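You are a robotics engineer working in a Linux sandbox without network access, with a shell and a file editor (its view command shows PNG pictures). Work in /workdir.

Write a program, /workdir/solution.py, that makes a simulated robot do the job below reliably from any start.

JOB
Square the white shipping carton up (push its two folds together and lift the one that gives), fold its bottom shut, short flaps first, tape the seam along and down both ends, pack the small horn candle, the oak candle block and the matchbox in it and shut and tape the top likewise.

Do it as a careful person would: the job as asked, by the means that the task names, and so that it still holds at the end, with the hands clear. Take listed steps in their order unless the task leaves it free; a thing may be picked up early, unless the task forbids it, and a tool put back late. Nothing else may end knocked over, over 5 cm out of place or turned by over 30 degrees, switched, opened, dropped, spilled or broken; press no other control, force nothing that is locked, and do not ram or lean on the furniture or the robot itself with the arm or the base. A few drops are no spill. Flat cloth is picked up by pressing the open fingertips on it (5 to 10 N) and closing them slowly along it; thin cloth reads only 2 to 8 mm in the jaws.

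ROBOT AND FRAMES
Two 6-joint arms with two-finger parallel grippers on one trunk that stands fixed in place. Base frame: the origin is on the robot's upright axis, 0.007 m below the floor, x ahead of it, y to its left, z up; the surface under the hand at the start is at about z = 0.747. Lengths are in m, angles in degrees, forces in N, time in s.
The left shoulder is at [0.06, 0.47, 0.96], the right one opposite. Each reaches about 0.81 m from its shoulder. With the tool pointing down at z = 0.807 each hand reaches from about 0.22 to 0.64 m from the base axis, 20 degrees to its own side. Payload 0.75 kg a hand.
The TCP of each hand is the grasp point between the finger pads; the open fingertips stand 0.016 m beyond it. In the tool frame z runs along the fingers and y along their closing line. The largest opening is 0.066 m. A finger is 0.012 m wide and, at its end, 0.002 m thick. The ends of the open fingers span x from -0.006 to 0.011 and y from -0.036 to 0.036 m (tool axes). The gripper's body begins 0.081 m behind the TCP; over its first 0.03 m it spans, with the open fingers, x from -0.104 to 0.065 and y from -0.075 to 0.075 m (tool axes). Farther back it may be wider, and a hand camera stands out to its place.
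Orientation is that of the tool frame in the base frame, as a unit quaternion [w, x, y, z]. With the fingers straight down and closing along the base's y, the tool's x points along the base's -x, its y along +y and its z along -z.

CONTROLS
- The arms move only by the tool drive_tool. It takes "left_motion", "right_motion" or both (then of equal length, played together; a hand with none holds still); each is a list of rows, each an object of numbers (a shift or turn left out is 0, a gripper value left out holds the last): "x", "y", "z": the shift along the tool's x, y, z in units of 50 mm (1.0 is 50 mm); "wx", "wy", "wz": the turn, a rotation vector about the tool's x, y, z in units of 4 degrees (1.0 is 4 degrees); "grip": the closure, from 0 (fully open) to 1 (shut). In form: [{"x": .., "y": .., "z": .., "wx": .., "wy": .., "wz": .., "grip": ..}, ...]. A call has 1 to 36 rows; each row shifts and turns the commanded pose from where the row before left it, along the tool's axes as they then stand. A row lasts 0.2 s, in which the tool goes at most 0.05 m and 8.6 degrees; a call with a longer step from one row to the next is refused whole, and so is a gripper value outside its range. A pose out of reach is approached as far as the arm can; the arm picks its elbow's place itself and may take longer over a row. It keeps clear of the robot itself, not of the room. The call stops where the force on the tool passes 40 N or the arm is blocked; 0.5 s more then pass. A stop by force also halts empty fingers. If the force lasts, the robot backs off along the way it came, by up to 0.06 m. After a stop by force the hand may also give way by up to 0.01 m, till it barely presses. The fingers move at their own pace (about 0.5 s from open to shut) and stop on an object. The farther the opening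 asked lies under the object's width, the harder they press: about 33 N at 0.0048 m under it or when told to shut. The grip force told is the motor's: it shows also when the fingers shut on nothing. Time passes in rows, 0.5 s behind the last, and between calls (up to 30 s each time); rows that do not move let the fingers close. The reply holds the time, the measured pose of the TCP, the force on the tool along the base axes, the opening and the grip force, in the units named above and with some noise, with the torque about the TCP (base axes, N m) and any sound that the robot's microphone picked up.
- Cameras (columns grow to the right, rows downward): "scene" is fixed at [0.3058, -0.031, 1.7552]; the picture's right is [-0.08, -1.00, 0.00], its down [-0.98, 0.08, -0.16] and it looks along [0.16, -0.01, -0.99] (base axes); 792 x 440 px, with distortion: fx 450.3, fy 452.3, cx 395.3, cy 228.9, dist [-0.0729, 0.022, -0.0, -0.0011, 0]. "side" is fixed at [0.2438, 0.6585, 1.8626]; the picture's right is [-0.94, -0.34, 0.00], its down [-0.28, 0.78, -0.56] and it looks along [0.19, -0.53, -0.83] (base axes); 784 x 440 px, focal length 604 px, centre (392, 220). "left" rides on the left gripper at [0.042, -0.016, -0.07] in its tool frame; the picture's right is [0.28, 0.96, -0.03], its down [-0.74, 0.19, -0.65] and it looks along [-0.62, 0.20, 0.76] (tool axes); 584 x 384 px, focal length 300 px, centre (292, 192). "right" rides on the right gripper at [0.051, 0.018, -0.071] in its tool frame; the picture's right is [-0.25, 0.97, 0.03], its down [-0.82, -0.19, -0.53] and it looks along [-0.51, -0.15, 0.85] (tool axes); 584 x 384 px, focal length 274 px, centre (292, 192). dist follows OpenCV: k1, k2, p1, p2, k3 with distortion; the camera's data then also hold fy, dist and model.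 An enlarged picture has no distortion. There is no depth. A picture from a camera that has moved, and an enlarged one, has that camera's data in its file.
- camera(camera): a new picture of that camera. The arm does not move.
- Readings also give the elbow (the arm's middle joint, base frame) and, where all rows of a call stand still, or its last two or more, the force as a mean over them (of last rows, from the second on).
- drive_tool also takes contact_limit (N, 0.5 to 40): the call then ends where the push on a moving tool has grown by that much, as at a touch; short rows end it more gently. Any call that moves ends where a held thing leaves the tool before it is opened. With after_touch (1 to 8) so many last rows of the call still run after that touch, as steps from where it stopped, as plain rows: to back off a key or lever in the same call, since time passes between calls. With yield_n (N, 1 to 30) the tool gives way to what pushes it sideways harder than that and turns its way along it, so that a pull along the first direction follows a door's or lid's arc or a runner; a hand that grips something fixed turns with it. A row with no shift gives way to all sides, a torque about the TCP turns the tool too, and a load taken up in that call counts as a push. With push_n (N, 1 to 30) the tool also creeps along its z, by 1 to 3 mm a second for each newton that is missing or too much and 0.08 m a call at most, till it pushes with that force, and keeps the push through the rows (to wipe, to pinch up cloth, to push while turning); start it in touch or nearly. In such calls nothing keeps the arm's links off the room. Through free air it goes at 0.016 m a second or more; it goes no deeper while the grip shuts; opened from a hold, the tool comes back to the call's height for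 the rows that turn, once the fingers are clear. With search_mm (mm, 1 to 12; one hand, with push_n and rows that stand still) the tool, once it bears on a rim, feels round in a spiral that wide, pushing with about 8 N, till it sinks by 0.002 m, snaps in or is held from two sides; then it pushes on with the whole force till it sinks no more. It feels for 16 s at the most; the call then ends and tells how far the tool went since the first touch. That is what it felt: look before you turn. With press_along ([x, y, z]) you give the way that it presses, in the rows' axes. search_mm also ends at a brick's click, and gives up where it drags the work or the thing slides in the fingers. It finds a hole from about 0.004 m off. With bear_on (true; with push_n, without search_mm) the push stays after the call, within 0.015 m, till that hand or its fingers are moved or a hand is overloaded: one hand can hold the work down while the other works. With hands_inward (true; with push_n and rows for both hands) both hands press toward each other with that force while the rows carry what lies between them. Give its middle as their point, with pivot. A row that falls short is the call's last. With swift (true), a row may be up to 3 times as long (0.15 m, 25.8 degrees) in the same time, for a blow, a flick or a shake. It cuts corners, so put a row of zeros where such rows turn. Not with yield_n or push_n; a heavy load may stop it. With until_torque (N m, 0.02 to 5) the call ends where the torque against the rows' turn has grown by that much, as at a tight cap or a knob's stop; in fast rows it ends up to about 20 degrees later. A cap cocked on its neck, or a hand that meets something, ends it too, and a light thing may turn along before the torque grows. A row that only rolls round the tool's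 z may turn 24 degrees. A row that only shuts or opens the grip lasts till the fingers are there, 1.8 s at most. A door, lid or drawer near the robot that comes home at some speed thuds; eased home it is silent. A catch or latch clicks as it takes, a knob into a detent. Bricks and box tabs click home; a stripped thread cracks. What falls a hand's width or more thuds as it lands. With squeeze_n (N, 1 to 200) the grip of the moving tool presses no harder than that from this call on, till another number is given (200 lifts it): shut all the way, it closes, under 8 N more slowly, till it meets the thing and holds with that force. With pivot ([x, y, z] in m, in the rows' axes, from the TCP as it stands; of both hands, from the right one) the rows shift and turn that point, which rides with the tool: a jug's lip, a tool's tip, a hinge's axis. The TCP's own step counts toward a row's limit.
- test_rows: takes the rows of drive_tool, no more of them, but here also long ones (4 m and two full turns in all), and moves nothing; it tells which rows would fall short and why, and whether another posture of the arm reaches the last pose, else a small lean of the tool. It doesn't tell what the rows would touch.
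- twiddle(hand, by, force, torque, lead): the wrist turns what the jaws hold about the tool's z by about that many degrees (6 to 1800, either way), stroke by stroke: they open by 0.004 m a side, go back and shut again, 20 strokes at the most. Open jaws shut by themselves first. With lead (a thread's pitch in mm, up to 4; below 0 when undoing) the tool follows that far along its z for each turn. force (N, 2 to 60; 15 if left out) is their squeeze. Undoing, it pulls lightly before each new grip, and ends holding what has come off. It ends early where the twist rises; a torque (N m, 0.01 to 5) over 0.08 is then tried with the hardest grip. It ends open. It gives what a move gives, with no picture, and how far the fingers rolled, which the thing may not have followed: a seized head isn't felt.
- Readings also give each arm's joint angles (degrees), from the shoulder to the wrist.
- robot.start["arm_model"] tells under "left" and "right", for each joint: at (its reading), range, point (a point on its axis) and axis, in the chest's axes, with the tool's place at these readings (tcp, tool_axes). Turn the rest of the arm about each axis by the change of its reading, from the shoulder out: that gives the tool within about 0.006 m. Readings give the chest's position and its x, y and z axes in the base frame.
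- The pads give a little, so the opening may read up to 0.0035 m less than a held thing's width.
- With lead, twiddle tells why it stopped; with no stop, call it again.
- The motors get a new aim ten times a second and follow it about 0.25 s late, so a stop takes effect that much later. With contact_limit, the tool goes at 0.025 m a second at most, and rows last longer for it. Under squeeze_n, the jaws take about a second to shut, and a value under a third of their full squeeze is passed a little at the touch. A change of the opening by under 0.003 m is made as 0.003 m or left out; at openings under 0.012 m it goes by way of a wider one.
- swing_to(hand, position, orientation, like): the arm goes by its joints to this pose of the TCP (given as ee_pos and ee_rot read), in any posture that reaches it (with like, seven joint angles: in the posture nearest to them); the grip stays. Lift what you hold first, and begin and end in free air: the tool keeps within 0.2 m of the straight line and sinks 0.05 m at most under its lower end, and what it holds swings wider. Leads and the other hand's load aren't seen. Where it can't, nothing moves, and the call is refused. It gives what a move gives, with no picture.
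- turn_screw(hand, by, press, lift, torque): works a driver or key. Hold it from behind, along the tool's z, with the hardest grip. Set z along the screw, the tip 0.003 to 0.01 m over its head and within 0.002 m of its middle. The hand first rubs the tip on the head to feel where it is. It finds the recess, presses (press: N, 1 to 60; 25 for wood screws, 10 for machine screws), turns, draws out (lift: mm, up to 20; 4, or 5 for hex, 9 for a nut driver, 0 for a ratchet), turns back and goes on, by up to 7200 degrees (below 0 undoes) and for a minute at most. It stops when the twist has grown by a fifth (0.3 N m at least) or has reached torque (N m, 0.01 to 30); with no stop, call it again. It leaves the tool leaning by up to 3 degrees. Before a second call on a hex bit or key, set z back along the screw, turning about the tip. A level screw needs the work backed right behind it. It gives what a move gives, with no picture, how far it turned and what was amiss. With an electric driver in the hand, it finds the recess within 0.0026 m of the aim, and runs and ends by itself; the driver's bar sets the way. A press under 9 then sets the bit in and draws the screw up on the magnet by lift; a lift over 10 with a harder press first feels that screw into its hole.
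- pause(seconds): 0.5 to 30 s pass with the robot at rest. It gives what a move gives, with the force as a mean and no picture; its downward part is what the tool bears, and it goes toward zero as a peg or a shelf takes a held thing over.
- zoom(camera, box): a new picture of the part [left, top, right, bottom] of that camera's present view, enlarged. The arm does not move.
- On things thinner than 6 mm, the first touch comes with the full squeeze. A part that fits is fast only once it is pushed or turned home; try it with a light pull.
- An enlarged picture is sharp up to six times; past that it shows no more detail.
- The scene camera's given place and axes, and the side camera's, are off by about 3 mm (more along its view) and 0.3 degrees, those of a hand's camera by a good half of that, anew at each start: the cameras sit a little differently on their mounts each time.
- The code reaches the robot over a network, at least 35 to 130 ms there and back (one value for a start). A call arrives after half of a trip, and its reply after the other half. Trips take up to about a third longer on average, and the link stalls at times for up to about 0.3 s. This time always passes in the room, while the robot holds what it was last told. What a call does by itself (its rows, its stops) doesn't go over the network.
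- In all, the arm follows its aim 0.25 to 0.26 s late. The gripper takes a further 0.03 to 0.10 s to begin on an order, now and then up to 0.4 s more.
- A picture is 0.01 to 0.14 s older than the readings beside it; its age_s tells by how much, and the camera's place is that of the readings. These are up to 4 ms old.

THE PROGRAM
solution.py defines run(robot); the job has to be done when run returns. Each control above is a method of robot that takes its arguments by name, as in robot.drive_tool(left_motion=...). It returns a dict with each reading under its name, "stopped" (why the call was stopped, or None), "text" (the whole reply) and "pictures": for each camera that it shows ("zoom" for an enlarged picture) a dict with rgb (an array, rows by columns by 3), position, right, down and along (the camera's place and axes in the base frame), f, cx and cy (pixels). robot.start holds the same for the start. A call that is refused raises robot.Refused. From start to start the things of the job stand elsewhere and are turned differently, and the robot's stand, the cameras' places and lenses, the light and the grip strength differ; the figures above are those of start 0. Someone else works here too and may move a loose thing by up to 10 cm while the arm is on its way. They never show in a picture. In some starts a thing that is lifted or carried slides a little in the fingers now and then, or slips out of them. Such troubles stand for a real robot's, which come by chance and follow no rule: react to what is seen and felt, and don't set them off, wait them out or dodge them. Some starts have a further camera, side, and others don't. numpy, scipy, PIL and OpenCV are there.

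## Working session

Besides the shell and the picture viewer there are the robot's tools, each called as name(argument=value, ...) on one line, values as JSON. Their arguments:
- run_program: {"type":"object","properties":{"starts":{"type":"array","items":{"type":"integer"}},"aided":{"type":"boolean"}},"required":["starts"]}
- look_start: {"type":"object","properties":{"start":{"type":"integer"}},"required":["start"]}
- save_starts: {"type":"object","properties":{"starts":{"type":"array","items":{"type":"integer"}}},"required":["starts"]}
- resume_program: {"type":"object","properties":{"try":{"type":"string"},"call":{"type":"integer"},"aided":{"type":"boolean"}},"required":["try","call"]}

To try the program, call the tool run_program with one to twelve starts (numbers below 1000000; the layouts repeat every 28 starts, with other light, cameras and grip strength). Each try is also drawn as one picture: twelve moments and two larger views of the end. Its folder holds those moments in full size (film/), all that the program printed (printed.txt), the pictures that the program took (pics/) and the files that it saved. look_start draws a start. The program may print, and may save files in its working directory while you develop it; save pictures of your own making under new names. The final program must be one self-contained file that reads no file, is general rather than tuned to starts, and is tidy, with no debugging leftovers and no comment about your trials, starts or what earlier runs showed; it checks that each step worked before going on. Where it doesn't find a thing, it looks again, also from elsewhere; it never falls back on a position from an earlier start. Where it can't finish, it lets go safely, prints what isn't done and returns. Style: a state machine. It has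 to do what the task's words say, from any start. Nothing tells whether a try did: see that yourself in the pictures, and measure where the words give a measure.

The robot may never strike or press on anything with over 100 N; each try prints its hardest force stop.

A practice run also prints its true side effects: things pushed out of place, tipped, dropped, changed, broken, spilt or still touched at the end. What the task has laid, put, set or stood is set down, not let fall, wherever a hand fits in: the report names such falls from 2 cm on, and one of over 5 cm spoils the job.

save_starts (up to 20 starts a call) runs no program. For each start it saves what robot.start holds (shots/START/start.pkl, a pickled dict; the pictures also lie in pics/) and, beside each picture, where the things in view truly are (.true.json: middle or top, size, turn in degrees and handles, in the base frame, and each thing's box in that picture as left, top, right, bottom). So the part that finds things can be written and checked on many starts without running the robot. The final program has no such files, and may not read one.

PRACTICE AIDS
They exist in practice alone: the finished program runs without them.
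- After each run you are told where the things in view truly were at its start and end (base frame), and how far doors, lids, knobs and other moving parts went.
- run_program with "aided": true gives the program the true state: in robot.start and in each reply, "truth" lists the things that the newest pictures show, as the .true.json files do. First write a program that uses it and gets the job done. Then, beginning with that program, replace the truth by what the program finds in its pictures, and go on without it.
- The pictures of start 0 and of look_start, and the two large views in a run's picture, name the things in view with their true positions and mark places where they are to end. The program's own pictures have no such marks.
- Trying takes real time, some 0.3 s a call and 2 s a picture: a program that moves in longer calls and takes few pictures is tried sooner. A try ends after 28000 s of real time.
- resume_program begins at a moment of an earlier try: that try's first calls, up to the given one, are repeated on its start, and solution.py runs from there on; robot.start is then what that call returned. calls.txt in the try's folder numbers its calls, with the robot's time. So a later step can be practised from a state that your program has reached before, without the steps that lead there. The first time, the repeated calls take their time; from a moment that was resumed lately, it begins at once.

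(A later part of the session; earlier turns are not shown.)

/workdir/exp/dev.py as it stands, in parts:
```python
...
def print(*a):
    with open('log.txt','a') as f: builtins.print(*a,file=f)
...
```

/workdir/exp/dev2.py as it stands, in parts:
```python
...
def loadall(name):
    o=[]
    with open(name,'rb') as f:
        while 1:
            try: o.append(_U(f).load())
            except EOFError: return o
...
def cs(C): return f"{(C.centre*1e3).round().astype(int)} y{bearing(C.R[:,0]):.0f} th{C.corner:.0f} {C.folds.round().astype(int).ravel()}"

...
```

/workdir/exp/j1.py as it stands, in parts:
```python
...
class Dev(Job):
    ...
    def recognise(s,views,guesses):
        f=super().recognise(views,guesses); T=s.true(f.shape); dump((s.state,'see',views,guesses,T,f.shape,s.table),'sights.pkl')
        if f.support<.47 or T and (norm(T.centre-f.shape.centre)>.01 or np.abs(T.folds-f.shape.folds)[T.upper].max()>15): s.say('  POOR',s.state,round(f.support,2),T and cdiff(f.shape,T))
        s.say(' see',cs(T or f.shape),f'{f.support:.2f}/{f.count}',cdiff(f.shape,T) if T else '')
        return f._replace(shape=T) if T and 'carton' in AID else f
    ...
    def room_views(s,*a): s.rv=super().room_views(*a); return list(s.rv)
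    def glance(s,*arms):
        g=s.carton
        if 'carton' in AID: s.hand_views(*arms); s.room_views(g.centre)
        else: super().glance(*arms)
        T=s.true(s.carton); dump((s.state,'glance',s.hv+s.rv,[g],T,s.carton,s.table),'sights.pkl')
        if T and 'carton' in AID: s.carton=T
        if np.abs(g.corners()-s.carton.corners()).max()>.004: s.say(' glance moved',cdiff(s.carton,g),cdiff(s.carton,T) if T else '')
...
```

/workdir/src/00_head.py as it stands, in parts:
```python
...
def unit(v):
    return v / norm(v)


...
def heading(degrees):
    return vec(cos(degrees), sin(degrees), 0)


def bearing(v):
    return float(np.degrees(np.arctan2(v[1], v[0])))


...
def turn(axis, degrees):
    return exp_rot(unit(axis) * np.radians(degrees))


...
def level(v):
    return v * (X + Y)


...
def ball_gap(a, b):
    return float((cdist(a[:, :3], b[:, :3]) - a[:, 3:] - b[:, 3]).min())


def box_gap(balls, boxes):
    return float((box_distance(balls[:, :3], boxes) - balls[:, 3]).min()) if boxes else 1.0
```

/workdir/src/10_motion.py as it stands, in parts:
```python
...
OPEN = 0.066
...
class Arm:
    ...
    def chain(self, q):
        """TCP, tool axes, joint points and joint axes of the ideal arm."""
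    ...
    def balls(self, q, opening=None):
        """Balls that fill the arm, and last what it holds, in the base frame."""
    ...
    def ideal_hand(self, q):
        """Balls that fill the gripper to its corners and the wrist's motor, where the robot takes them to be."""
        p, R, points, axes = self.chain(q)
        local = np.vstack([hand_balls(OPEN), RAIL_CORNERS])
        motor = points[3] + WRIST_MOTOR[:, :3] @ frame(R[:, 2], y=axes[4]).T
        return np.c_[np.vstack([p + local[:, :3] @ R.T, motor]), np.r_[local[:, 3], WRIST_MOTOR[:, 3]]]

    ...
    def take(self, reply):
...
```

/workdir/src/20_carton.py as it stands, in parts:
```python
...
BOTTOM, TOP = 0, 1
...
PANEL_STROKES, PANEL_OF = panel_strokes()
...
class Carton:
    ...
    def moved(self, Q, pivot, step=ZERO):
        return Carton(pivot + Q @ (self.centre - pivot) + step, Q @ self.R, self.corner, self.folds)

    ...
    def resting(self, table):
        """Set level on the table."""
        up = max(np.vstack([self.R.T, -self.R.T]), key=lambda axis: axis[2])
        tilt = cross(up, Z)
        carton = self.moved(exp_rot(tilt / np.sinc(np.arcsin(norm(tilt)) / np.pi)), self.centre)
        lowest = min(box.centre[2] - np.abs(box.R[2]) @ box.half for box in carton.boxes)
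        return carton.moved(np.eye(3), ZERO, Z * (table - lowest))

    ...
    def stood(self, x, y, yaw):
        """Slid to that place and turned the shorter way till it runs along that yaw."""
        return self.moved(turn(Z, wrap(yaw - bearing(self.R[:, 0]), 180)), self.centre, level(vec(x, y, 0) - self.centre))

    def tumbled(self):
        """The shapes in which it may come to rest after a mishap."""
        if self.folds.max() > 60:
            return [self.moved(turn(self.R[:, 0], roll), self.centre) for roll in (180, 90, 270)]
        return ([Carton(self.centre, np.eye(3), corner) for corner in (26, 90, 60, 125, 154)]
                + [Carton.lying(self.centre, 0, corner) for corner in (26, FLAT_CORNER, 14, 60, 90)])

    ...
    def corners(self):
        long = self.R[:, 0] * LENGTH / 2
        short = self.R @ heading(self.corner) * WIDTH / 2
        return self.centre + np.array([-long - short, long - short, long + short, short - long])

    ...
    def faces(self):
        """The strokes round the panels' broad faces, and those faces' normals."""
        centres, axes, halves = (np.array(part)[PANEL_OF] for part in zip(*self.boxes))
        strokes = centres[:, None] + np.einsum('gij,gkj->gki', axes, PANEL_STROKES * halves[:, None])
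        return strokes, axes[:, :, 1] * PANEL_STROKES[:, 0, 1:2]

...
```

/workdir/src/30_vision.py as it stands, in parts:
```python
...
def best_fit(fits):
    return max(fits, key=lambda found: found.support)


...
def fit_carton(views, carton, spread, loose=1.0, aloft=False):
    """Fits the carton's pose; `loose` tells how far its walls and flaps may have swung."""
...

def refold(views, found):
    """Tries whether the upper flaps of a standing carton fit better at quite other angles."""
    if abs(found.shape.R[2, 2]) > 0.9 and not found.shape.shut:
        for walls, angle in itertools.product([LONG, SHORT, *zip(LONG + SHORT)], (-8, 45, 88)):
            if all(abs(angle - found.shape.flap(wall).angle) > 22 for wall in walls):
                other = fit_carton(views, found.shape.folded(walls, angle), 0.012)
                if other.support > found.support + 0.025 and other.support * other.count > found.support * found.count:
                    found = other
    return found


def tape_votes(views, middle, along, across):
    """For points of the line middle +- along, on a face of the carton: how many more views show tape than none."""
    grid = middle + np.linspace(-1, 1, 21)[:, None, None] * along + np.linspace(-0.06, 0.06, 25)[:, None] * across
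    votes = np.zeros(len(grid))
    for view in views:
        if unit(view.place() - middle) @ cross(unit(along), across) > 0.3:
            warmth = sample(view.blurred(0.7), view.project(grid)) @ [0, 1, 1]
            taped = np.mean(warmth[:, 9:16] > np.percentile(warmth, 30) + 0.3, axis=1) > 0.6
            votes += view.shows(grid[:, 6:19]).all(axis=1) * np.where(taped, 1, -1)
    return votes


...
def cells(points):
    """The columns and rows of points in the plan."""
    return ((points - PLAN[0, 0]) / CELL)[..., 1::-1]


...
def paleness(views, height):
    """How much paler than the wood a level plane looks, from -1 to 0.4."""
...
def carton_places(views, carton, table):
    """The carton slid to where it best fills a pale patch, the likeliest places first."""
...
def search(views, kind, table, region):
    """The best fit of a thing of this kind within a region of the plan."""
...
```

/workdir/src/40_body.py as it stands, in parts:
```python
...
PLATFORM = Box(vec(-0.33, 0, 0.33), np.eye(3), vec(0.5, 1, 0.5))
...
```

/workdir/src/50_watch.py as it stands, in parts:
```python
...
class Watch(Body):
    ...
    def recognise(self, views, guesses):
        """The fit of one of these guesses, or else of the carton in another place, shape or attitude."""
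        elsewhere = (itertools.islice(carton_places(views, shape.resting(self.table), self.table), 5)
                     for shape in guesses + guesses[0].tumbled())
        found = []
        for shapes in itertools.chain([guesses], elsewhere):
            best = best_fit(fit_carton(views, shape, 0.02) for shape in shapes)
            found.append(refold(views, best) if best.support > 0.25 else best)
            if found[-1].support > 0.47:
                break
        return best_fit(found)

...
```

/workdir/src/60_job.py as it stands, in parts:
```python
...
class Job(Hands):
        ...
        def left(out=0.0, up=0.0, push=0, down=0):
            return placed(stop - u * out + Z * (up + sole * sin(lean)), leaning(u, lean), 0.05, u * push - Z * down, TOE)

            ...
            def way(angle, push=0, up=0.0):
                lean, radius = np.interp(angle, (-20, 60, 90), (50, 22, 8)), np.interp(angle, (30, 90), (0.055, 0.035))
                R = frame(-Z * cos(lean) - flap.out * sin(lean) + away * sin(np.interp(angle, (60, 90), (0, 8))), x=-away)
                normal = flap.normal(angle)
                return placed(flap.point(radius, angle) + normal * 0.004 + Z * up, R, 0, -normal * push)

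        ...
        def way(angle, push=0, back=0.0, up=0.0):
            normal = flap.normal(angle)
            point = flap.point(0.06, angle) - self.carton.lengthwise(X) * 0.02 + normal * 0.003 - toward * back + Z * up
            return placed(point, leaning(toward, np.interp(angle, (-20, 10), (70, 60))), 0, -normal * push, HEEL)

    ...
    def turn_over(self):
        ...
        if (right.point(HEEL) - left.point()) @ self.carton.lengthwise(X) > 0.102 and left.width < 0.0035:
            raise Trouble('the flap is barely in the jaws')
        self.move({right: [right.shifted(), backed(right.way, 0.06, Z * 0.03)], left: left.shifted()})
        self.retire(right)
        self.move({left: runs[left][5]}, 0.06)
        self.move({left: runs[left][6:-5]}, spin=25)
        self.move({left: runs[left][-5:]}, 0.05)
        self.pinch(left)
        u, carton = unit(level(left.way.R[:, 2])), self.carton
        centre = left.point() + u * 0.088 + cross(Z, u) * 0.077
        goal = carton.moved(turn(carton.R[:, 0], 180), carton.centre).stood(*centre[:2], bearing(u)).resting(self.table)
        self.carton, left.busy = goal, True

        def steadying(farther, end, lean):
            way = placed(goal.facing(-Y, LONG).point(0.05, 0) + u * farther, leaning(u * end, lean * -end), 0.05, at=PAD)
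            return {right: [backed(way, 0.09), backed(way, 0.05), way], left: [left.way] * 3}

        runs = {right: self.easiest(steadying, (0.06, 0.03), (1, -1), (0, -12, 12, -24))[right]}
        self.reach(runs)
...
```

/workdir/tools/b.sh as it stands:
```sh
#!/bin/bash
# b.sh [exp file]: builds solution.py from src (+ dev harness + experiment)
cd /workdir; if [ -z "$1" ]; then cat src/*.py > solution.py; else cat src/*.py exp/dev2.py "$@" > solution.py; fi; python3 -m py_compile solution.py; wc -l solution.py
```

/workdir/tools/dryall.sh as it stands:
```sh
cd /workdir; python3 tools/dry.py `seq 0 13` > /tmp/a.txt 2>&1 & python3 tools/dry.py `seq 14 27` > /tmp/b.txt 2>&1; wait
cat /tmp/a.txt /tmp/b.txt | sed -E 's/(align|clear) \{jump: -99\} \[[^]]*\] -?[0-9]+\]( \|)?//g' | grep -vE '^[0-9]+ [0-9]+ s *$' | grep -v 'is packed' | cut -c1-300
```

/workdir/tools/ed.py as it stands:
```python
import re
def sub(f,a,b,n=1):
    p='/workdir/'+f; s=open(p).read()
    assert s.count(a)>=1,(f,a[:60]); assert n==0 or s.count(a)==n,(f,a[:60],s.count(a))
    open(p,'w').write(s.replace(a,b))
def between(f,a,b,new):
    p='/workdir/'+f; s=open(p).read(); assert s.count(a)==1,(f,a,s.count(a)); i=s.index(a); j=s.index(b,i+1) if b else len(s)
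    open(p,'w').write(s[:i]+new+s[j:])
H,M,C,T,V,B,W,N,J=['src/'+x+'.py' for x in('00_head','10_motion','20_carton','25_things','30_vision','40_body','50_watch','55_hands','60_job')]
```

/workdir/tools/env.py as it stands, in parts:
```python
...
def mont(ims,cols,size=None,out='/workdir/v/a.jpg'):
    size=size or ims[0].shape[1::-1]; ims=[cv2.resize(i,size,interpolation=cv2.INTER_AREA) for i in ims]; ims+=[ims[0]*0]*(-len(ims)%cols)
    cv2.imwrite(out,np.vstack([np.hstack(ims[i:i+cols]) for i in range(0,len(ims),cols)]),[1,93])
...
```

View /workdir/v/a.jpg

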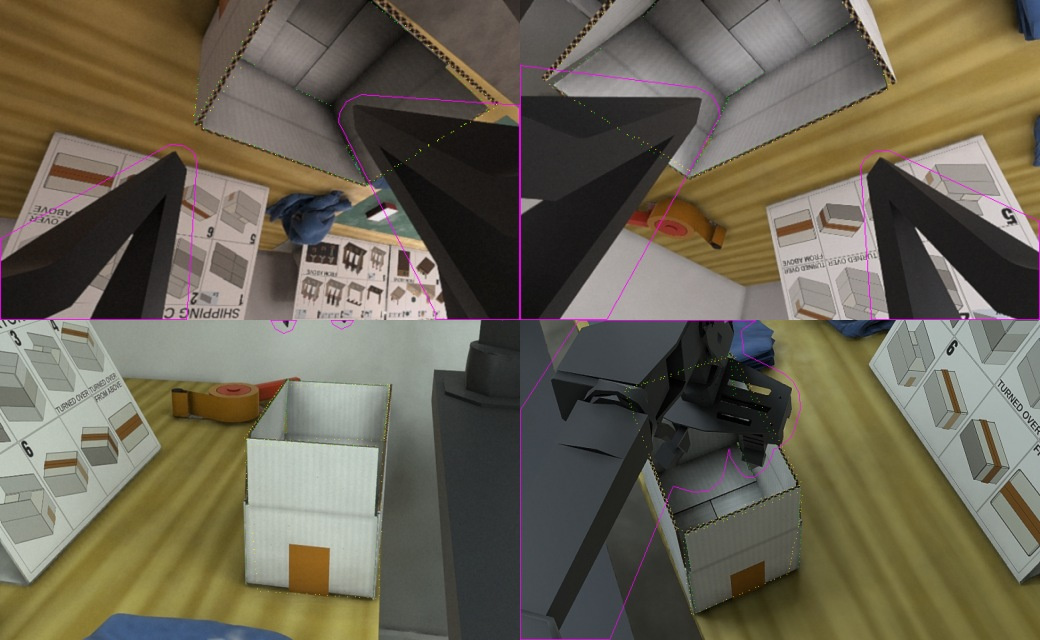

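```bash
cd /workdir && cat > /tmp/e.py <<'E'
exec(open('/workdir/tools/ed.py').read())
sub(V,'''def tape_votes(''','''def upend(views, found, table):
    """A carton with one end shut has the same outline upside down; tries whether it fits clearly better so."""
    carton = found.shape
    if carton.folds[BOTTOM].min() > 80 and np.abs(carton.folds[TOP]).max() < 14:
        other = fit_carton(views, carton.rolled(180).resting(table), 0.02)
        if other.support > found.support + 0.08:
            return other
    return found


def tape_votes(''')
sub(C,'''    def tumbled(self):''','''    def rolled(self, degrees):
        return self.moved(turn(self.R[:, 0], degrees), self.centre)

    def tumbled(self):''')
sub(C,"[self.moved(turn(self.R[:, 0], roll), self.centre) for roll in (180, 90, 270)]","[self.rolled(degrees) for degrees in (180, 90, 270)]")
sub(J,"carton.moved(turn(carton.R[:, 0], 180), carton.centre).stood","self.carton.rolled(180).stood")
sub(J,"u, carton = unit(level(left.way.R[:, 2])), self.carton","u = unit(level(left.way.R[:, 2]))")
sub(W,"found.append(refold(views, best) if","found.append(refold(views, upend(views, best, self.table)) if")
E
python3 /tmp/e.py; cat > tools/lost.py <<'E'
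exec(open('/workdir/tools/env.py').read())
rng=np.random.default_rng(int(sys.argv[1])); n=ok=0
for run in sys.argv[2:]:
  for st,k,views,guesses,T,shape,table in loadall(f'/workdir/runs/{run}/sights.pkl'):
    if k!='see' or T is None: continue
    w=type('W',(Watch,),{'__init__':lambda s:None})(); w.table=table
    # the same views, but the guess is elsewhere
    step=heading(rng.uniform(0,360))*rng.uniform(.04,.1); Q=turn(Z,rng.uniform(-40,40))
    t=time.time(); f=w.recognise(views,[g.moved(Q,g.centre,step) for g in guesses]); c=f.shape
    err=np.abs(np.sort(cdist(c.corners(),T.corners()),axis=1)[:,0]).max(); fe=np.abs(np.sort(c.folds[c.upper])-np.sort(T.folds[T.upper])).max()
    tw=fit_carton(views,shape.rolled(180).resting(table),.02).support if shape.folds[0].min()>80 and np.abs(shape.folds[1]).max()<14 else 0
    s0=fit_carton(views,shape,.02).support
    n+=1; good=err<.008 and fe<15; ok+=good
    if not good or tw>s0-.05: print(run,st,len(views),cs(T),f'true {s0:.2f} twin {tw:.2f} got {f.support:.2f} err {err*1e3:.0f} {fe:.0f} {time.time()-t:.0f}s',flush=True)
print(ok,n)
E
(python3 tools/lost.py 0 066_start213 066_start219 065_start210 > /tmp/l1 2>&1 & python3 tools/lost.py 1 066_start226 065_start212 065_start215 > /tmp/l2 2>&1; wait; cat /tmp/l1 /tmp/l2)
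```

```text
066_start213 turn_over 4 [341 -13 792] y-53 th87 [90 90 90 90  1  0 -1  1] true 0.72 twin 0.67 got 0.72 err 3 0 4s
066_start213 pack 4 [381 -42 792] y-89 th87 [ 90  90  90  90 -21 -22 -22 -22] true 0.73 twin 0.00 got 0.60 err 2 19 3s
066_start213 fold_long 4 [398 -89 792] y-37 th88 [90 90 90 90 53 90 53 88] true 0.64 twin 0.00 got 0.51 err 26 5 3s
066_start219 square 4 [344 -44 871] y-88 th88 [-1  0 -1 -1  1  0  1  0] true 0.74 twin 0.00 got 0.37 err 380 19 27s
066_start219 fold_short 4 [367 -42 871] y-92 th89 [ 0  0 -1 -1 -2  0  1  0] true 0.73 twin 0.00 got 0.33 err 199 7 21s
066_start219 pack 3 [382 -43 800] y-90 th87 [ 90  90  90  90 -20 -22 -21 -22] true 0.75 twin 0.00 got 0.34 err 361 6 8s
066_start219 pack 4 [382 -43 800] y-90 th87 [ 90  90  90  90 -20 -22 -21 -22] true 0.72 twin 0.00 got 0.34 err 289 112 9s
55 61
066_start226 square 4 [385 -44 864] y-89 th89 [ 0  0 -1  0  2  0  0 -1] true 0.73 twin 0.00 got 0.20 err 448 0 18s
066_start226 flare 4 [338 -19 790] y-50 th88 [ 90  90  90  90 -21   0 -22   1] true 0.77 twin 0.00 got 0.69 err 1 21 4s
066_start226 pack 4 [377 -35 790] y-88 th88 [ 90  90  90  90 -21 -20 -22 -23] true 0.73 twin 0.00 got 0.24 err 139 113 7s
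065_start212 square 4 [361 -44 874] y-90 th90 [-1  0 -1  0  2  0  1  0] true 0.81 twin 0.00 got 0.34 err 382 1 21s
065_start212 flare 4 [334 -29 800] y-57 th87 [ 90  90  90  90 -21   0 -22   0] true 0.78 twin 0.00 got 0.65 err 1 21 3s
065_start215 pack 4 [381 -46 789] y-89 th87 [ 90  90  90  90 -22 -22 -22 -23] true 0.80 twin 0.00 got 0.24 err 144 112 7s
55 61
```

```bash
cd /workdir && grep -B3 -E "glance moved" runs/0[56]*/log.txt | grep "glance moved" | awk '{print}' | python3 -c "
import sys,re
for l in sys.stdin:
    m=re.search(r'd\[([^]]*)\]',l); v=[int(x) for x in m.group(1).split()]
    if max(map(abs,v))>12: print(l.strip()[:130])
"; grep -E "unseen|refind" runs/06[2-6]*/log.txt | cut -c1-150; sed -n 212,236p src/30_vision.py
```

```text
runs/053_start120/log.txt:412 t696  glance moved d[-11 -13  -1] r[-1  1  3] c-4 f[ 5 -4 -9  2] d[20 -3 74] r[163 -76  -1] c-9 f[-1
runs/066_start229/log.txt:483 t805  glance moved d[ 17 -14   0] r[0 0 0] c-0 f[ 0 -1  0  1] d[ 1 -1  0] r[-104  146   -1] c-1 f[0 
runs/066_start229/log.txt:501 t828  glance moved d[-20 -57   1] r[ 0  0 -5] c0 f[0 0 0 1] d[ 1 -1  1] r[-91 155  -1] c-0 f[-3  0  
runs/062_start178/log.txt:390 t673   unseen Gun
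runs/062_start178/log.txt:394 t678   refind Gun [ 512 -516  745] 16 [ 0.  -0.1  0.4] y-0.1 k1.000
runs/062_start195/log.txt:148 t235   refind Matchbox [585   1 744] 132 [-1.1  1.2 -1.5] y0.2 k1.006
runs/062_start195/log.txt:185 t276   refind Matchbox [583   7 744] 142 [ 0.1  1.1 -1.2] y-0.4 k1.009
runs/062_start195/log.txt:677 t1126   unseen Matchbox
runs/062_start195/log.txt:681 t1130   refind Matchbox [555 646 748] 133 [4.  1.7 2.8] y-0.2 k1.003
runs/065_start210/log.txt:92 t137   unseen Block
runs/065_start210/log.txt:99 t145   refind Block [423 150 734] 3 [ 0.9 -1.1 -0.1] y-0.1 k0.999
runs/065_start212/log.txt:63 t98   unseen Block
runs/065_start212/log.txt:70 t106   refind Block [498 143 747] -2 [-1.1 -0.9  0.5] y0.1 k0.989
runs/065_start214/log.txt:119 t171   refind Matchbox [614 214 733] 55 [-0.4  1.2 -1. ] y-0.1 k0.994
runs/065_start215/log.txt:123 t187   refind Matchbox [643 181 737] 54 [-0.2  0.1 -0.4] y-0.2 k1.004
runs/065_start215/log.txt:653 t1088   unseen Matchbox
runs/065_start215/log.txt:656 t1091   refind Matchbox [541 543 736] 19 [ 0.5  1.9 -1.1] y0.3 k0.998
runs/065_start217/log.txt:86 t132   unseen Block
runs/065_start217/log.txt:93 t139   refind Block [485 133 743] -4 [ 0.1 -0.9 -0.2] y-0.3 k0.999
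runs/066_start213/log.txt:90 t146   unseen Block
runs/066_start213/log.txt:97 t153   refind Block [370  72 740] -22 [ 0.5 -0.7  0.2] y0.2 k0.993
runs/066_start213/log.txt:497 t822   unseen Horn
runs/066_start213/log.txt:503 t829   refind Horn [472 563 737] -11 [-1.3 -1.2 -1.9] y0.1 k1.028
runs/066_start218/log.txt:667 t1032   refind Gun [ 544 -453  745] 34 [0.6 1.3 0.1] y-1.1 k1.000
runs/066_start222/log.txt:309 t528   refind Gun [ 405 -487  737] -18 [1.6 1.4 1.4] y-0.4 k0.999


# A plan of the table, in which things are searched for.
CELL = 0.003
PLAN = np.stack(np.meshgrid(np.arange(0.14, 0.8, CELL), np.arange(-0.85, 0.9, CELL), 0, indexing='ij'), -1)[:, :, 0]


def cells(points):
    """The columns and rows of points in the plan."""
    return ((points - PLAN[0, 0]) / CELL)[..., 1::-1]


def disc(radius):
    return cv2.getStructuringElement(cv2.MORPH_ELLIPSE, (2 * round(radius / CELL) + 1,) * 2)


def plan_pictures(views, height, blur=0.7):
    """What each view shows of a level plane, and where it shows it."""
    for view in views:
        pixels = view.project(PLAN + Z * height)
        yield sample(view.blurred(blur), pixels), (sample(view.free, pixels) > 0.99).astype(np.float32)


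def peaks(scores, yaws, symmetry, apart):
    """The spots of the plan and the yaws with the best scores, each somewhat apart from those before."""
```

```bash
cd /workdir && cat > /tmp/a.py <<'E'
exec(open('/workdir/tools/env.py').read())
ims=[]
for run,state in (('066_start219','square'),('066_start226','square'),('065_start215','pack'),('066_start219','pack')):
    st,k,views,guesses,T,shape,table=[s for s in loadall(f'/workdir/runs/{run}/sights.pkl') if s[1]=='see' and s[0]==state][0]
    heights = np.linspace(T.faces[0][PANEL_OF < 4, :, 2].max(), table + 0.008, 3)
    P=[paleness(views,h) for h in heights]
    for p in (P[0],np.min(P,axis=0)):
        im=cv2.cvtColor(((p+1)/1.4*255).astype(np.uint8),8)
        cv2.polylines(im,[cells(T.corners()).astype(np.int32)],1,(0,255,0))
        ims.append(im[:,130:430])
mont(ims,4)
E
python3 /tmp/a.py
```

```text
(no output)
```

View /workdir/v/a.jpg

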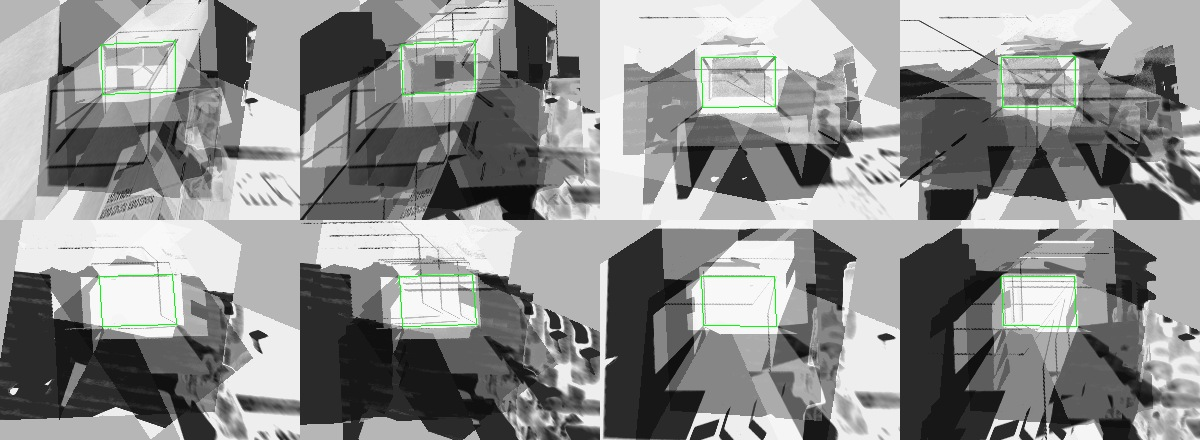

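```bash
cd /workdir && cat > /tmp/e.py <<'E'
exec(open('/workdir/tools/ed.py').read())
sub(V,'''def refold(''','''def best_carton(views, guesses):
    """The best fit from these guesses; one that lies far from its guess is tried afresh from there."""
    guess, found = max(((guess, fit_carton(views, guess, 0.02)) for guess in guesses), key=lambda pair: pair[1].support)
    carton = found.shape
    if np.abs(carton.corners() - guess.corners()).max() < 0.012:
        return found
    return best_fit([found, fit_carton(views, guess.stood(*carton.centre[:2], bearing(carton.R[:, 0])), 0.02)])


def refold(''')
between(W,"        elsewhere = (itertools.islice(carton_places","    def glance",'''        first, found = guesses[0], []
        elsewhere = (itertools.islice(carton_places(views, shape.resting(self.table), self.table), 5)
                     for shape in guesses + first.tumbled())
        around = (first.moved(turn(Z, turned), first.centre, heading(toward) * 0.045 * ring)
                  for ring in (1, 2) for toward in range(0, 360, 60 // ring) for turned in (0, 28, -28))
        for shapes in itertools.chain([guesses], elsewhere, [around]):
            best = best_carton(views, shapes)
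            found.append(refold(views, upend(views, best, self.table)) if best.support > 0.25 else best)
            if found[-1].support > (0.47 if shapes is guesses else 0.55):
                break
        return best_fit(found)

''')
E
python3 /tmp/e.py; (python3 tools/lost.py 0 066_start213 066_start219 065_start210 067_start220 > /tmp/l1 2>&1 & python3 tools/lost.py 1 066_start226 065_start212 065_start215 > /tmp/l2 2>&1; wait; cat /tmp/l1 /tmp/l2); grep -h " see " runs/06[2-6]*/log.txt | grep -oE "0\.[0-9]+/[0-9]+" | sort | head -12 | tr '\n' ' '
```

```text
066_start213 turn_over 4 [341 -13 792] y-53 th87 [90 90 90 90  1  0 -1  1] true 0.72 twin 0.67 got 0.72 err 3 0 6s
065_start210 flare 4 [384 -44 786] y-90 th87 [ 90  90  90  90 -20   0 -21   1] true 0.78 twin 0.00 got 0.60 err 2 43 3s
067_start220 turn_over 4 [332 -25 800] y-90 th88 [90 90 90 90  5  0 -1  0] true 0.47 twin 0.74 got 0.74 err 1 3 5s
067_start220 recover 4 [336 -52 800] y-97 th88 [90 90 90 90  5  0 -1  0] true 0.47 twin 0.74 got 0.74 err 2 2 5s
067_start220 recover 4 [336 -52 800] y-97 th88 [90 90 90 90  5  0 -1  0] true 0.48 twin 0.75 got 0.75 err 1 1 3s
63 64
065_start215 flare 4 [383 -45 789] y-89 th87 [ 90  90  90  90 -22   0 -22   0] true 0.84 twin 0.00 got 0.69 err 1 22 3s
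60 61
0.45/182 0.45/183 0.48/133 0.49/212 0.49/232 0.50/234 0.51/136 0.51/158 0.51/221 0.53/217 0.54/184 0.54/185 
```

```bash
cd /workdir; python3 tools/tapelog.py 066_start222 066_start219 066_start213 066_start226; grep -c "swing refused" runs/0[56]*/log.txt | grep -v ":0"; cat > /tmp/a.py <<'E'
exec(open('/workdir/tools/env.py').read())
for run in sorted(glob.glob('/workdir/runs/06[256]_*')):
    S=sorted(glob.glob(run+'/state_*_tape_*'))
    if not S: continue
    job=loadall(S[0])[0][0]; L=loadall(run+'/rec.pkl'); o=[]
    ref=[]
    for i,l in enumerate(L[:-1]):
        if l[0]!='drive_tool': continue
        for a in job.arms: a.take(l[2])
        a,b=job.arms
        if abs(b.read[4])<.3 and .02<b.width<.024 and a.force[2]>14:
            nxt=next(m[0] for m in L[i+1:] if m[0]!='camera')
            o.append(f"{i}{nxt[:2]} q{np.degrees(b.read).round().astype(int)} gap{1e3*ball_gap(a.balls(a.read,OPEN),b.balls(b.read,OPEN)):.0f} pl{1e3*box_gap(b.ideal_hand(b.read),[PLATFORM]):.0f}")
    print(run[-7:],*o)
E
python3 /tmp/a.py
```

```text
066_start222 329 23 45:142,-8/48°r 53:35,27/-0°rrr 72:-102,18/-20°rrrr 80:-138,-8/-74°Srr 82:-121,109/-45°S
066_start222 682 22 1:141,-7/48°r 9:37,24/-0°rrr 28:-104,27/-20°rrrr 47:453,60/-98°Sw23.0 7:141,-9/48°r 11:38,22/-0°rrr
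066_start222 789 23 7:141,-8/48°r 11:37,23/-0°rrr 30:-102,26/-20°rrrr 49:452,58/-98°Sw23.0 7:146,-4/48°rSrSr 11:40,26/0°rrr
066_start222 891 23 7:140,-5/48°rSrSr 11:35,25/0°rrr 30:-105,24/-20°rrrr 36:-140,-6/-62°rrr 38:-119,111/-45°S
066_start219 307 28 25:141,-6/48°r 33:34,24/6°rrr 48:-106,21/-20°rrrr 56:-136,-4/-75°rr 58:-119,111/-45°S
066_start219 654 0 72:140,-6/48°rr 80:35,24/-0°rrr 98:491,10/-90°S
066_start219 726 29 47:139,-8/48°r 55:37,23/-0°rrr 74:-106,26/-14°rrrr 82:-145,-8/-66°rSrSrw22.9 84:-122,112/-45°Sw22.9
066_start213 311 30 30:139,-8/48°r 38:36,24/-0°rrr 53:-107,23/-20°rrrr 61:-139,-8/-74°rr 63:-117,110/-45°S
066_start213 669 30 88:141,-8/48°rr 94:38,24/-0°rrr 11:-106,26/-20°rrrr 17:-140,-7/-66°rr 19:-119,111/-45°S
066_start226 267 31 86:140,-7/48°r 94:36,26/-0°rrr 13:-106,19/-20°rrrr 21:-140,-6/-74°rr 23:-120,111/-45°S
066_start226 614 31 31:140,-7/40°rr 37:38,25/-0°rrr 54:-105,24/-20°rrrr 62:-142,-6/-66°rr 64:-120,111/-45°S
runs/053_start139/log.txt:1
runs/062_start178/log.txt:1
runs/062_start179/log.txt:1
runs/062_start195/log.txt:1
runs/066_start219/log.txt:5
tart178 329sw q[ 39 -14 121  74   7  90] gap140 pl252
tart179 345sw q[ 37 -15 121  75   9  95] gap165 pl257 703sw q[ 37  -6 119  64   7 106] gap126 pl228 987sw q[ 37  -8 123  86   7  77] gap124 pl223
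tart180 339sw q[ 39 -14 121  77   9  90] gap137 pl251 783sw q[ 41  -6 121  87   6  76] gap115 pl219
tart181 394sw q[ 37 -16 120  77   6  93] gap142 pl266 794sw q[ 36  -8 120  71   8 100] gap128 pl235
tart183 344sw q[ 37 -15 122  85   7  88] gap168 pl250 692sw q[ 38  -5 120  77   6  94] gap113 pl222
tart195 444sw q[ 36 -14 119  73   9  97] gap163 pl266 858sw q[ 37  -5 118  66   7 104] gap113 pl236
tart178 326sw q[ 38 -15 122  71   7  98] gap148 pl250 670sw q[ 39  -7 122  65   6 103] gap127 pl217 758sw q[ 39  -7 121  64   6 103] gap124 pl221
tart210 341sw q[ 37 -14 121  72   9  95] gap164 pl254 687sw q[ 38  -6 121  74   7  92] gap121 pl221
tart212 319sw q[ 37 -15 119  70   9  98] gap141 pl265 666sw q[ 39  -7 121  67   6 102] gap121 pl224
tart214 337sw q[ 39 -14 121  74   6  97] gap161 pl251 681sw q[ 39  -4 119  73   6  97] gap112 pl221
tart215 337sw q[ 36 -15 121  71   9 100] gap167 pl257 437sw q[ 36 -14 119  73   8  98] gap162 pl262 805sw q[ 38  -6 119  70   6 101] gap119 pl226
tart216 324sw q[ 38 -13 119  67   7 100] gap138 pl262 675sw q[ 37  -2 116  64   7 104] gap114 pl233
tart217 334sw q[ 37 -16 121  68   8 100] gap144 pl262 685sw q[ 37  -7 119  62   8 106] gap121 pl232
tart213 346sw q[ 37 -14 120  72   8  97] gap157 pl262 702sw q[ 37  -6 120  81   8  85] gap113 pl230
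tart218
tart219 341sw q[ 38 -15 121  74   8  98] gap138 pl254 688dr q[ 39  -6 119  67   8 103] gap117 pl224 690sw q[ 42  -6 120  46   3 123] gap112 pl220 763sw q[ 39  -5 118  70   7  99] gap112 pl225
tart220 320sw q[ 38 -16 121  69   7  99] gap138 pl262
tart222 361sw q[ 39 -14 121  76   6  92] gap166 pl254 717sw q[ 37  -5 119  66   9 103] gap120 pl226 819sw q[ 38  -6 120  71   7  98] gap121 pl221 919sw q[ 37  -6 120  73   7  95] gap121 pl224
tart226 302sw q[ 38 -15 121  74   7  92] gap135 pl260 645sw q[ 39  -5 119  67   6  98] gap114 pl229
tart229 394sw q[ 37 -15 121  71   7  94] gap138 pl261
```

```bash
cd /workdir && echo probe > exp/aid.txt; tools/b.sh exp/j1.py; python3 tools/smoke.py 3 | tail -2; bash tools/dryall.sh; mkdir -p exp/bak071; cp src/*.py exp/bak071/
```

```text
2574 solution.py
685 t911 END
```

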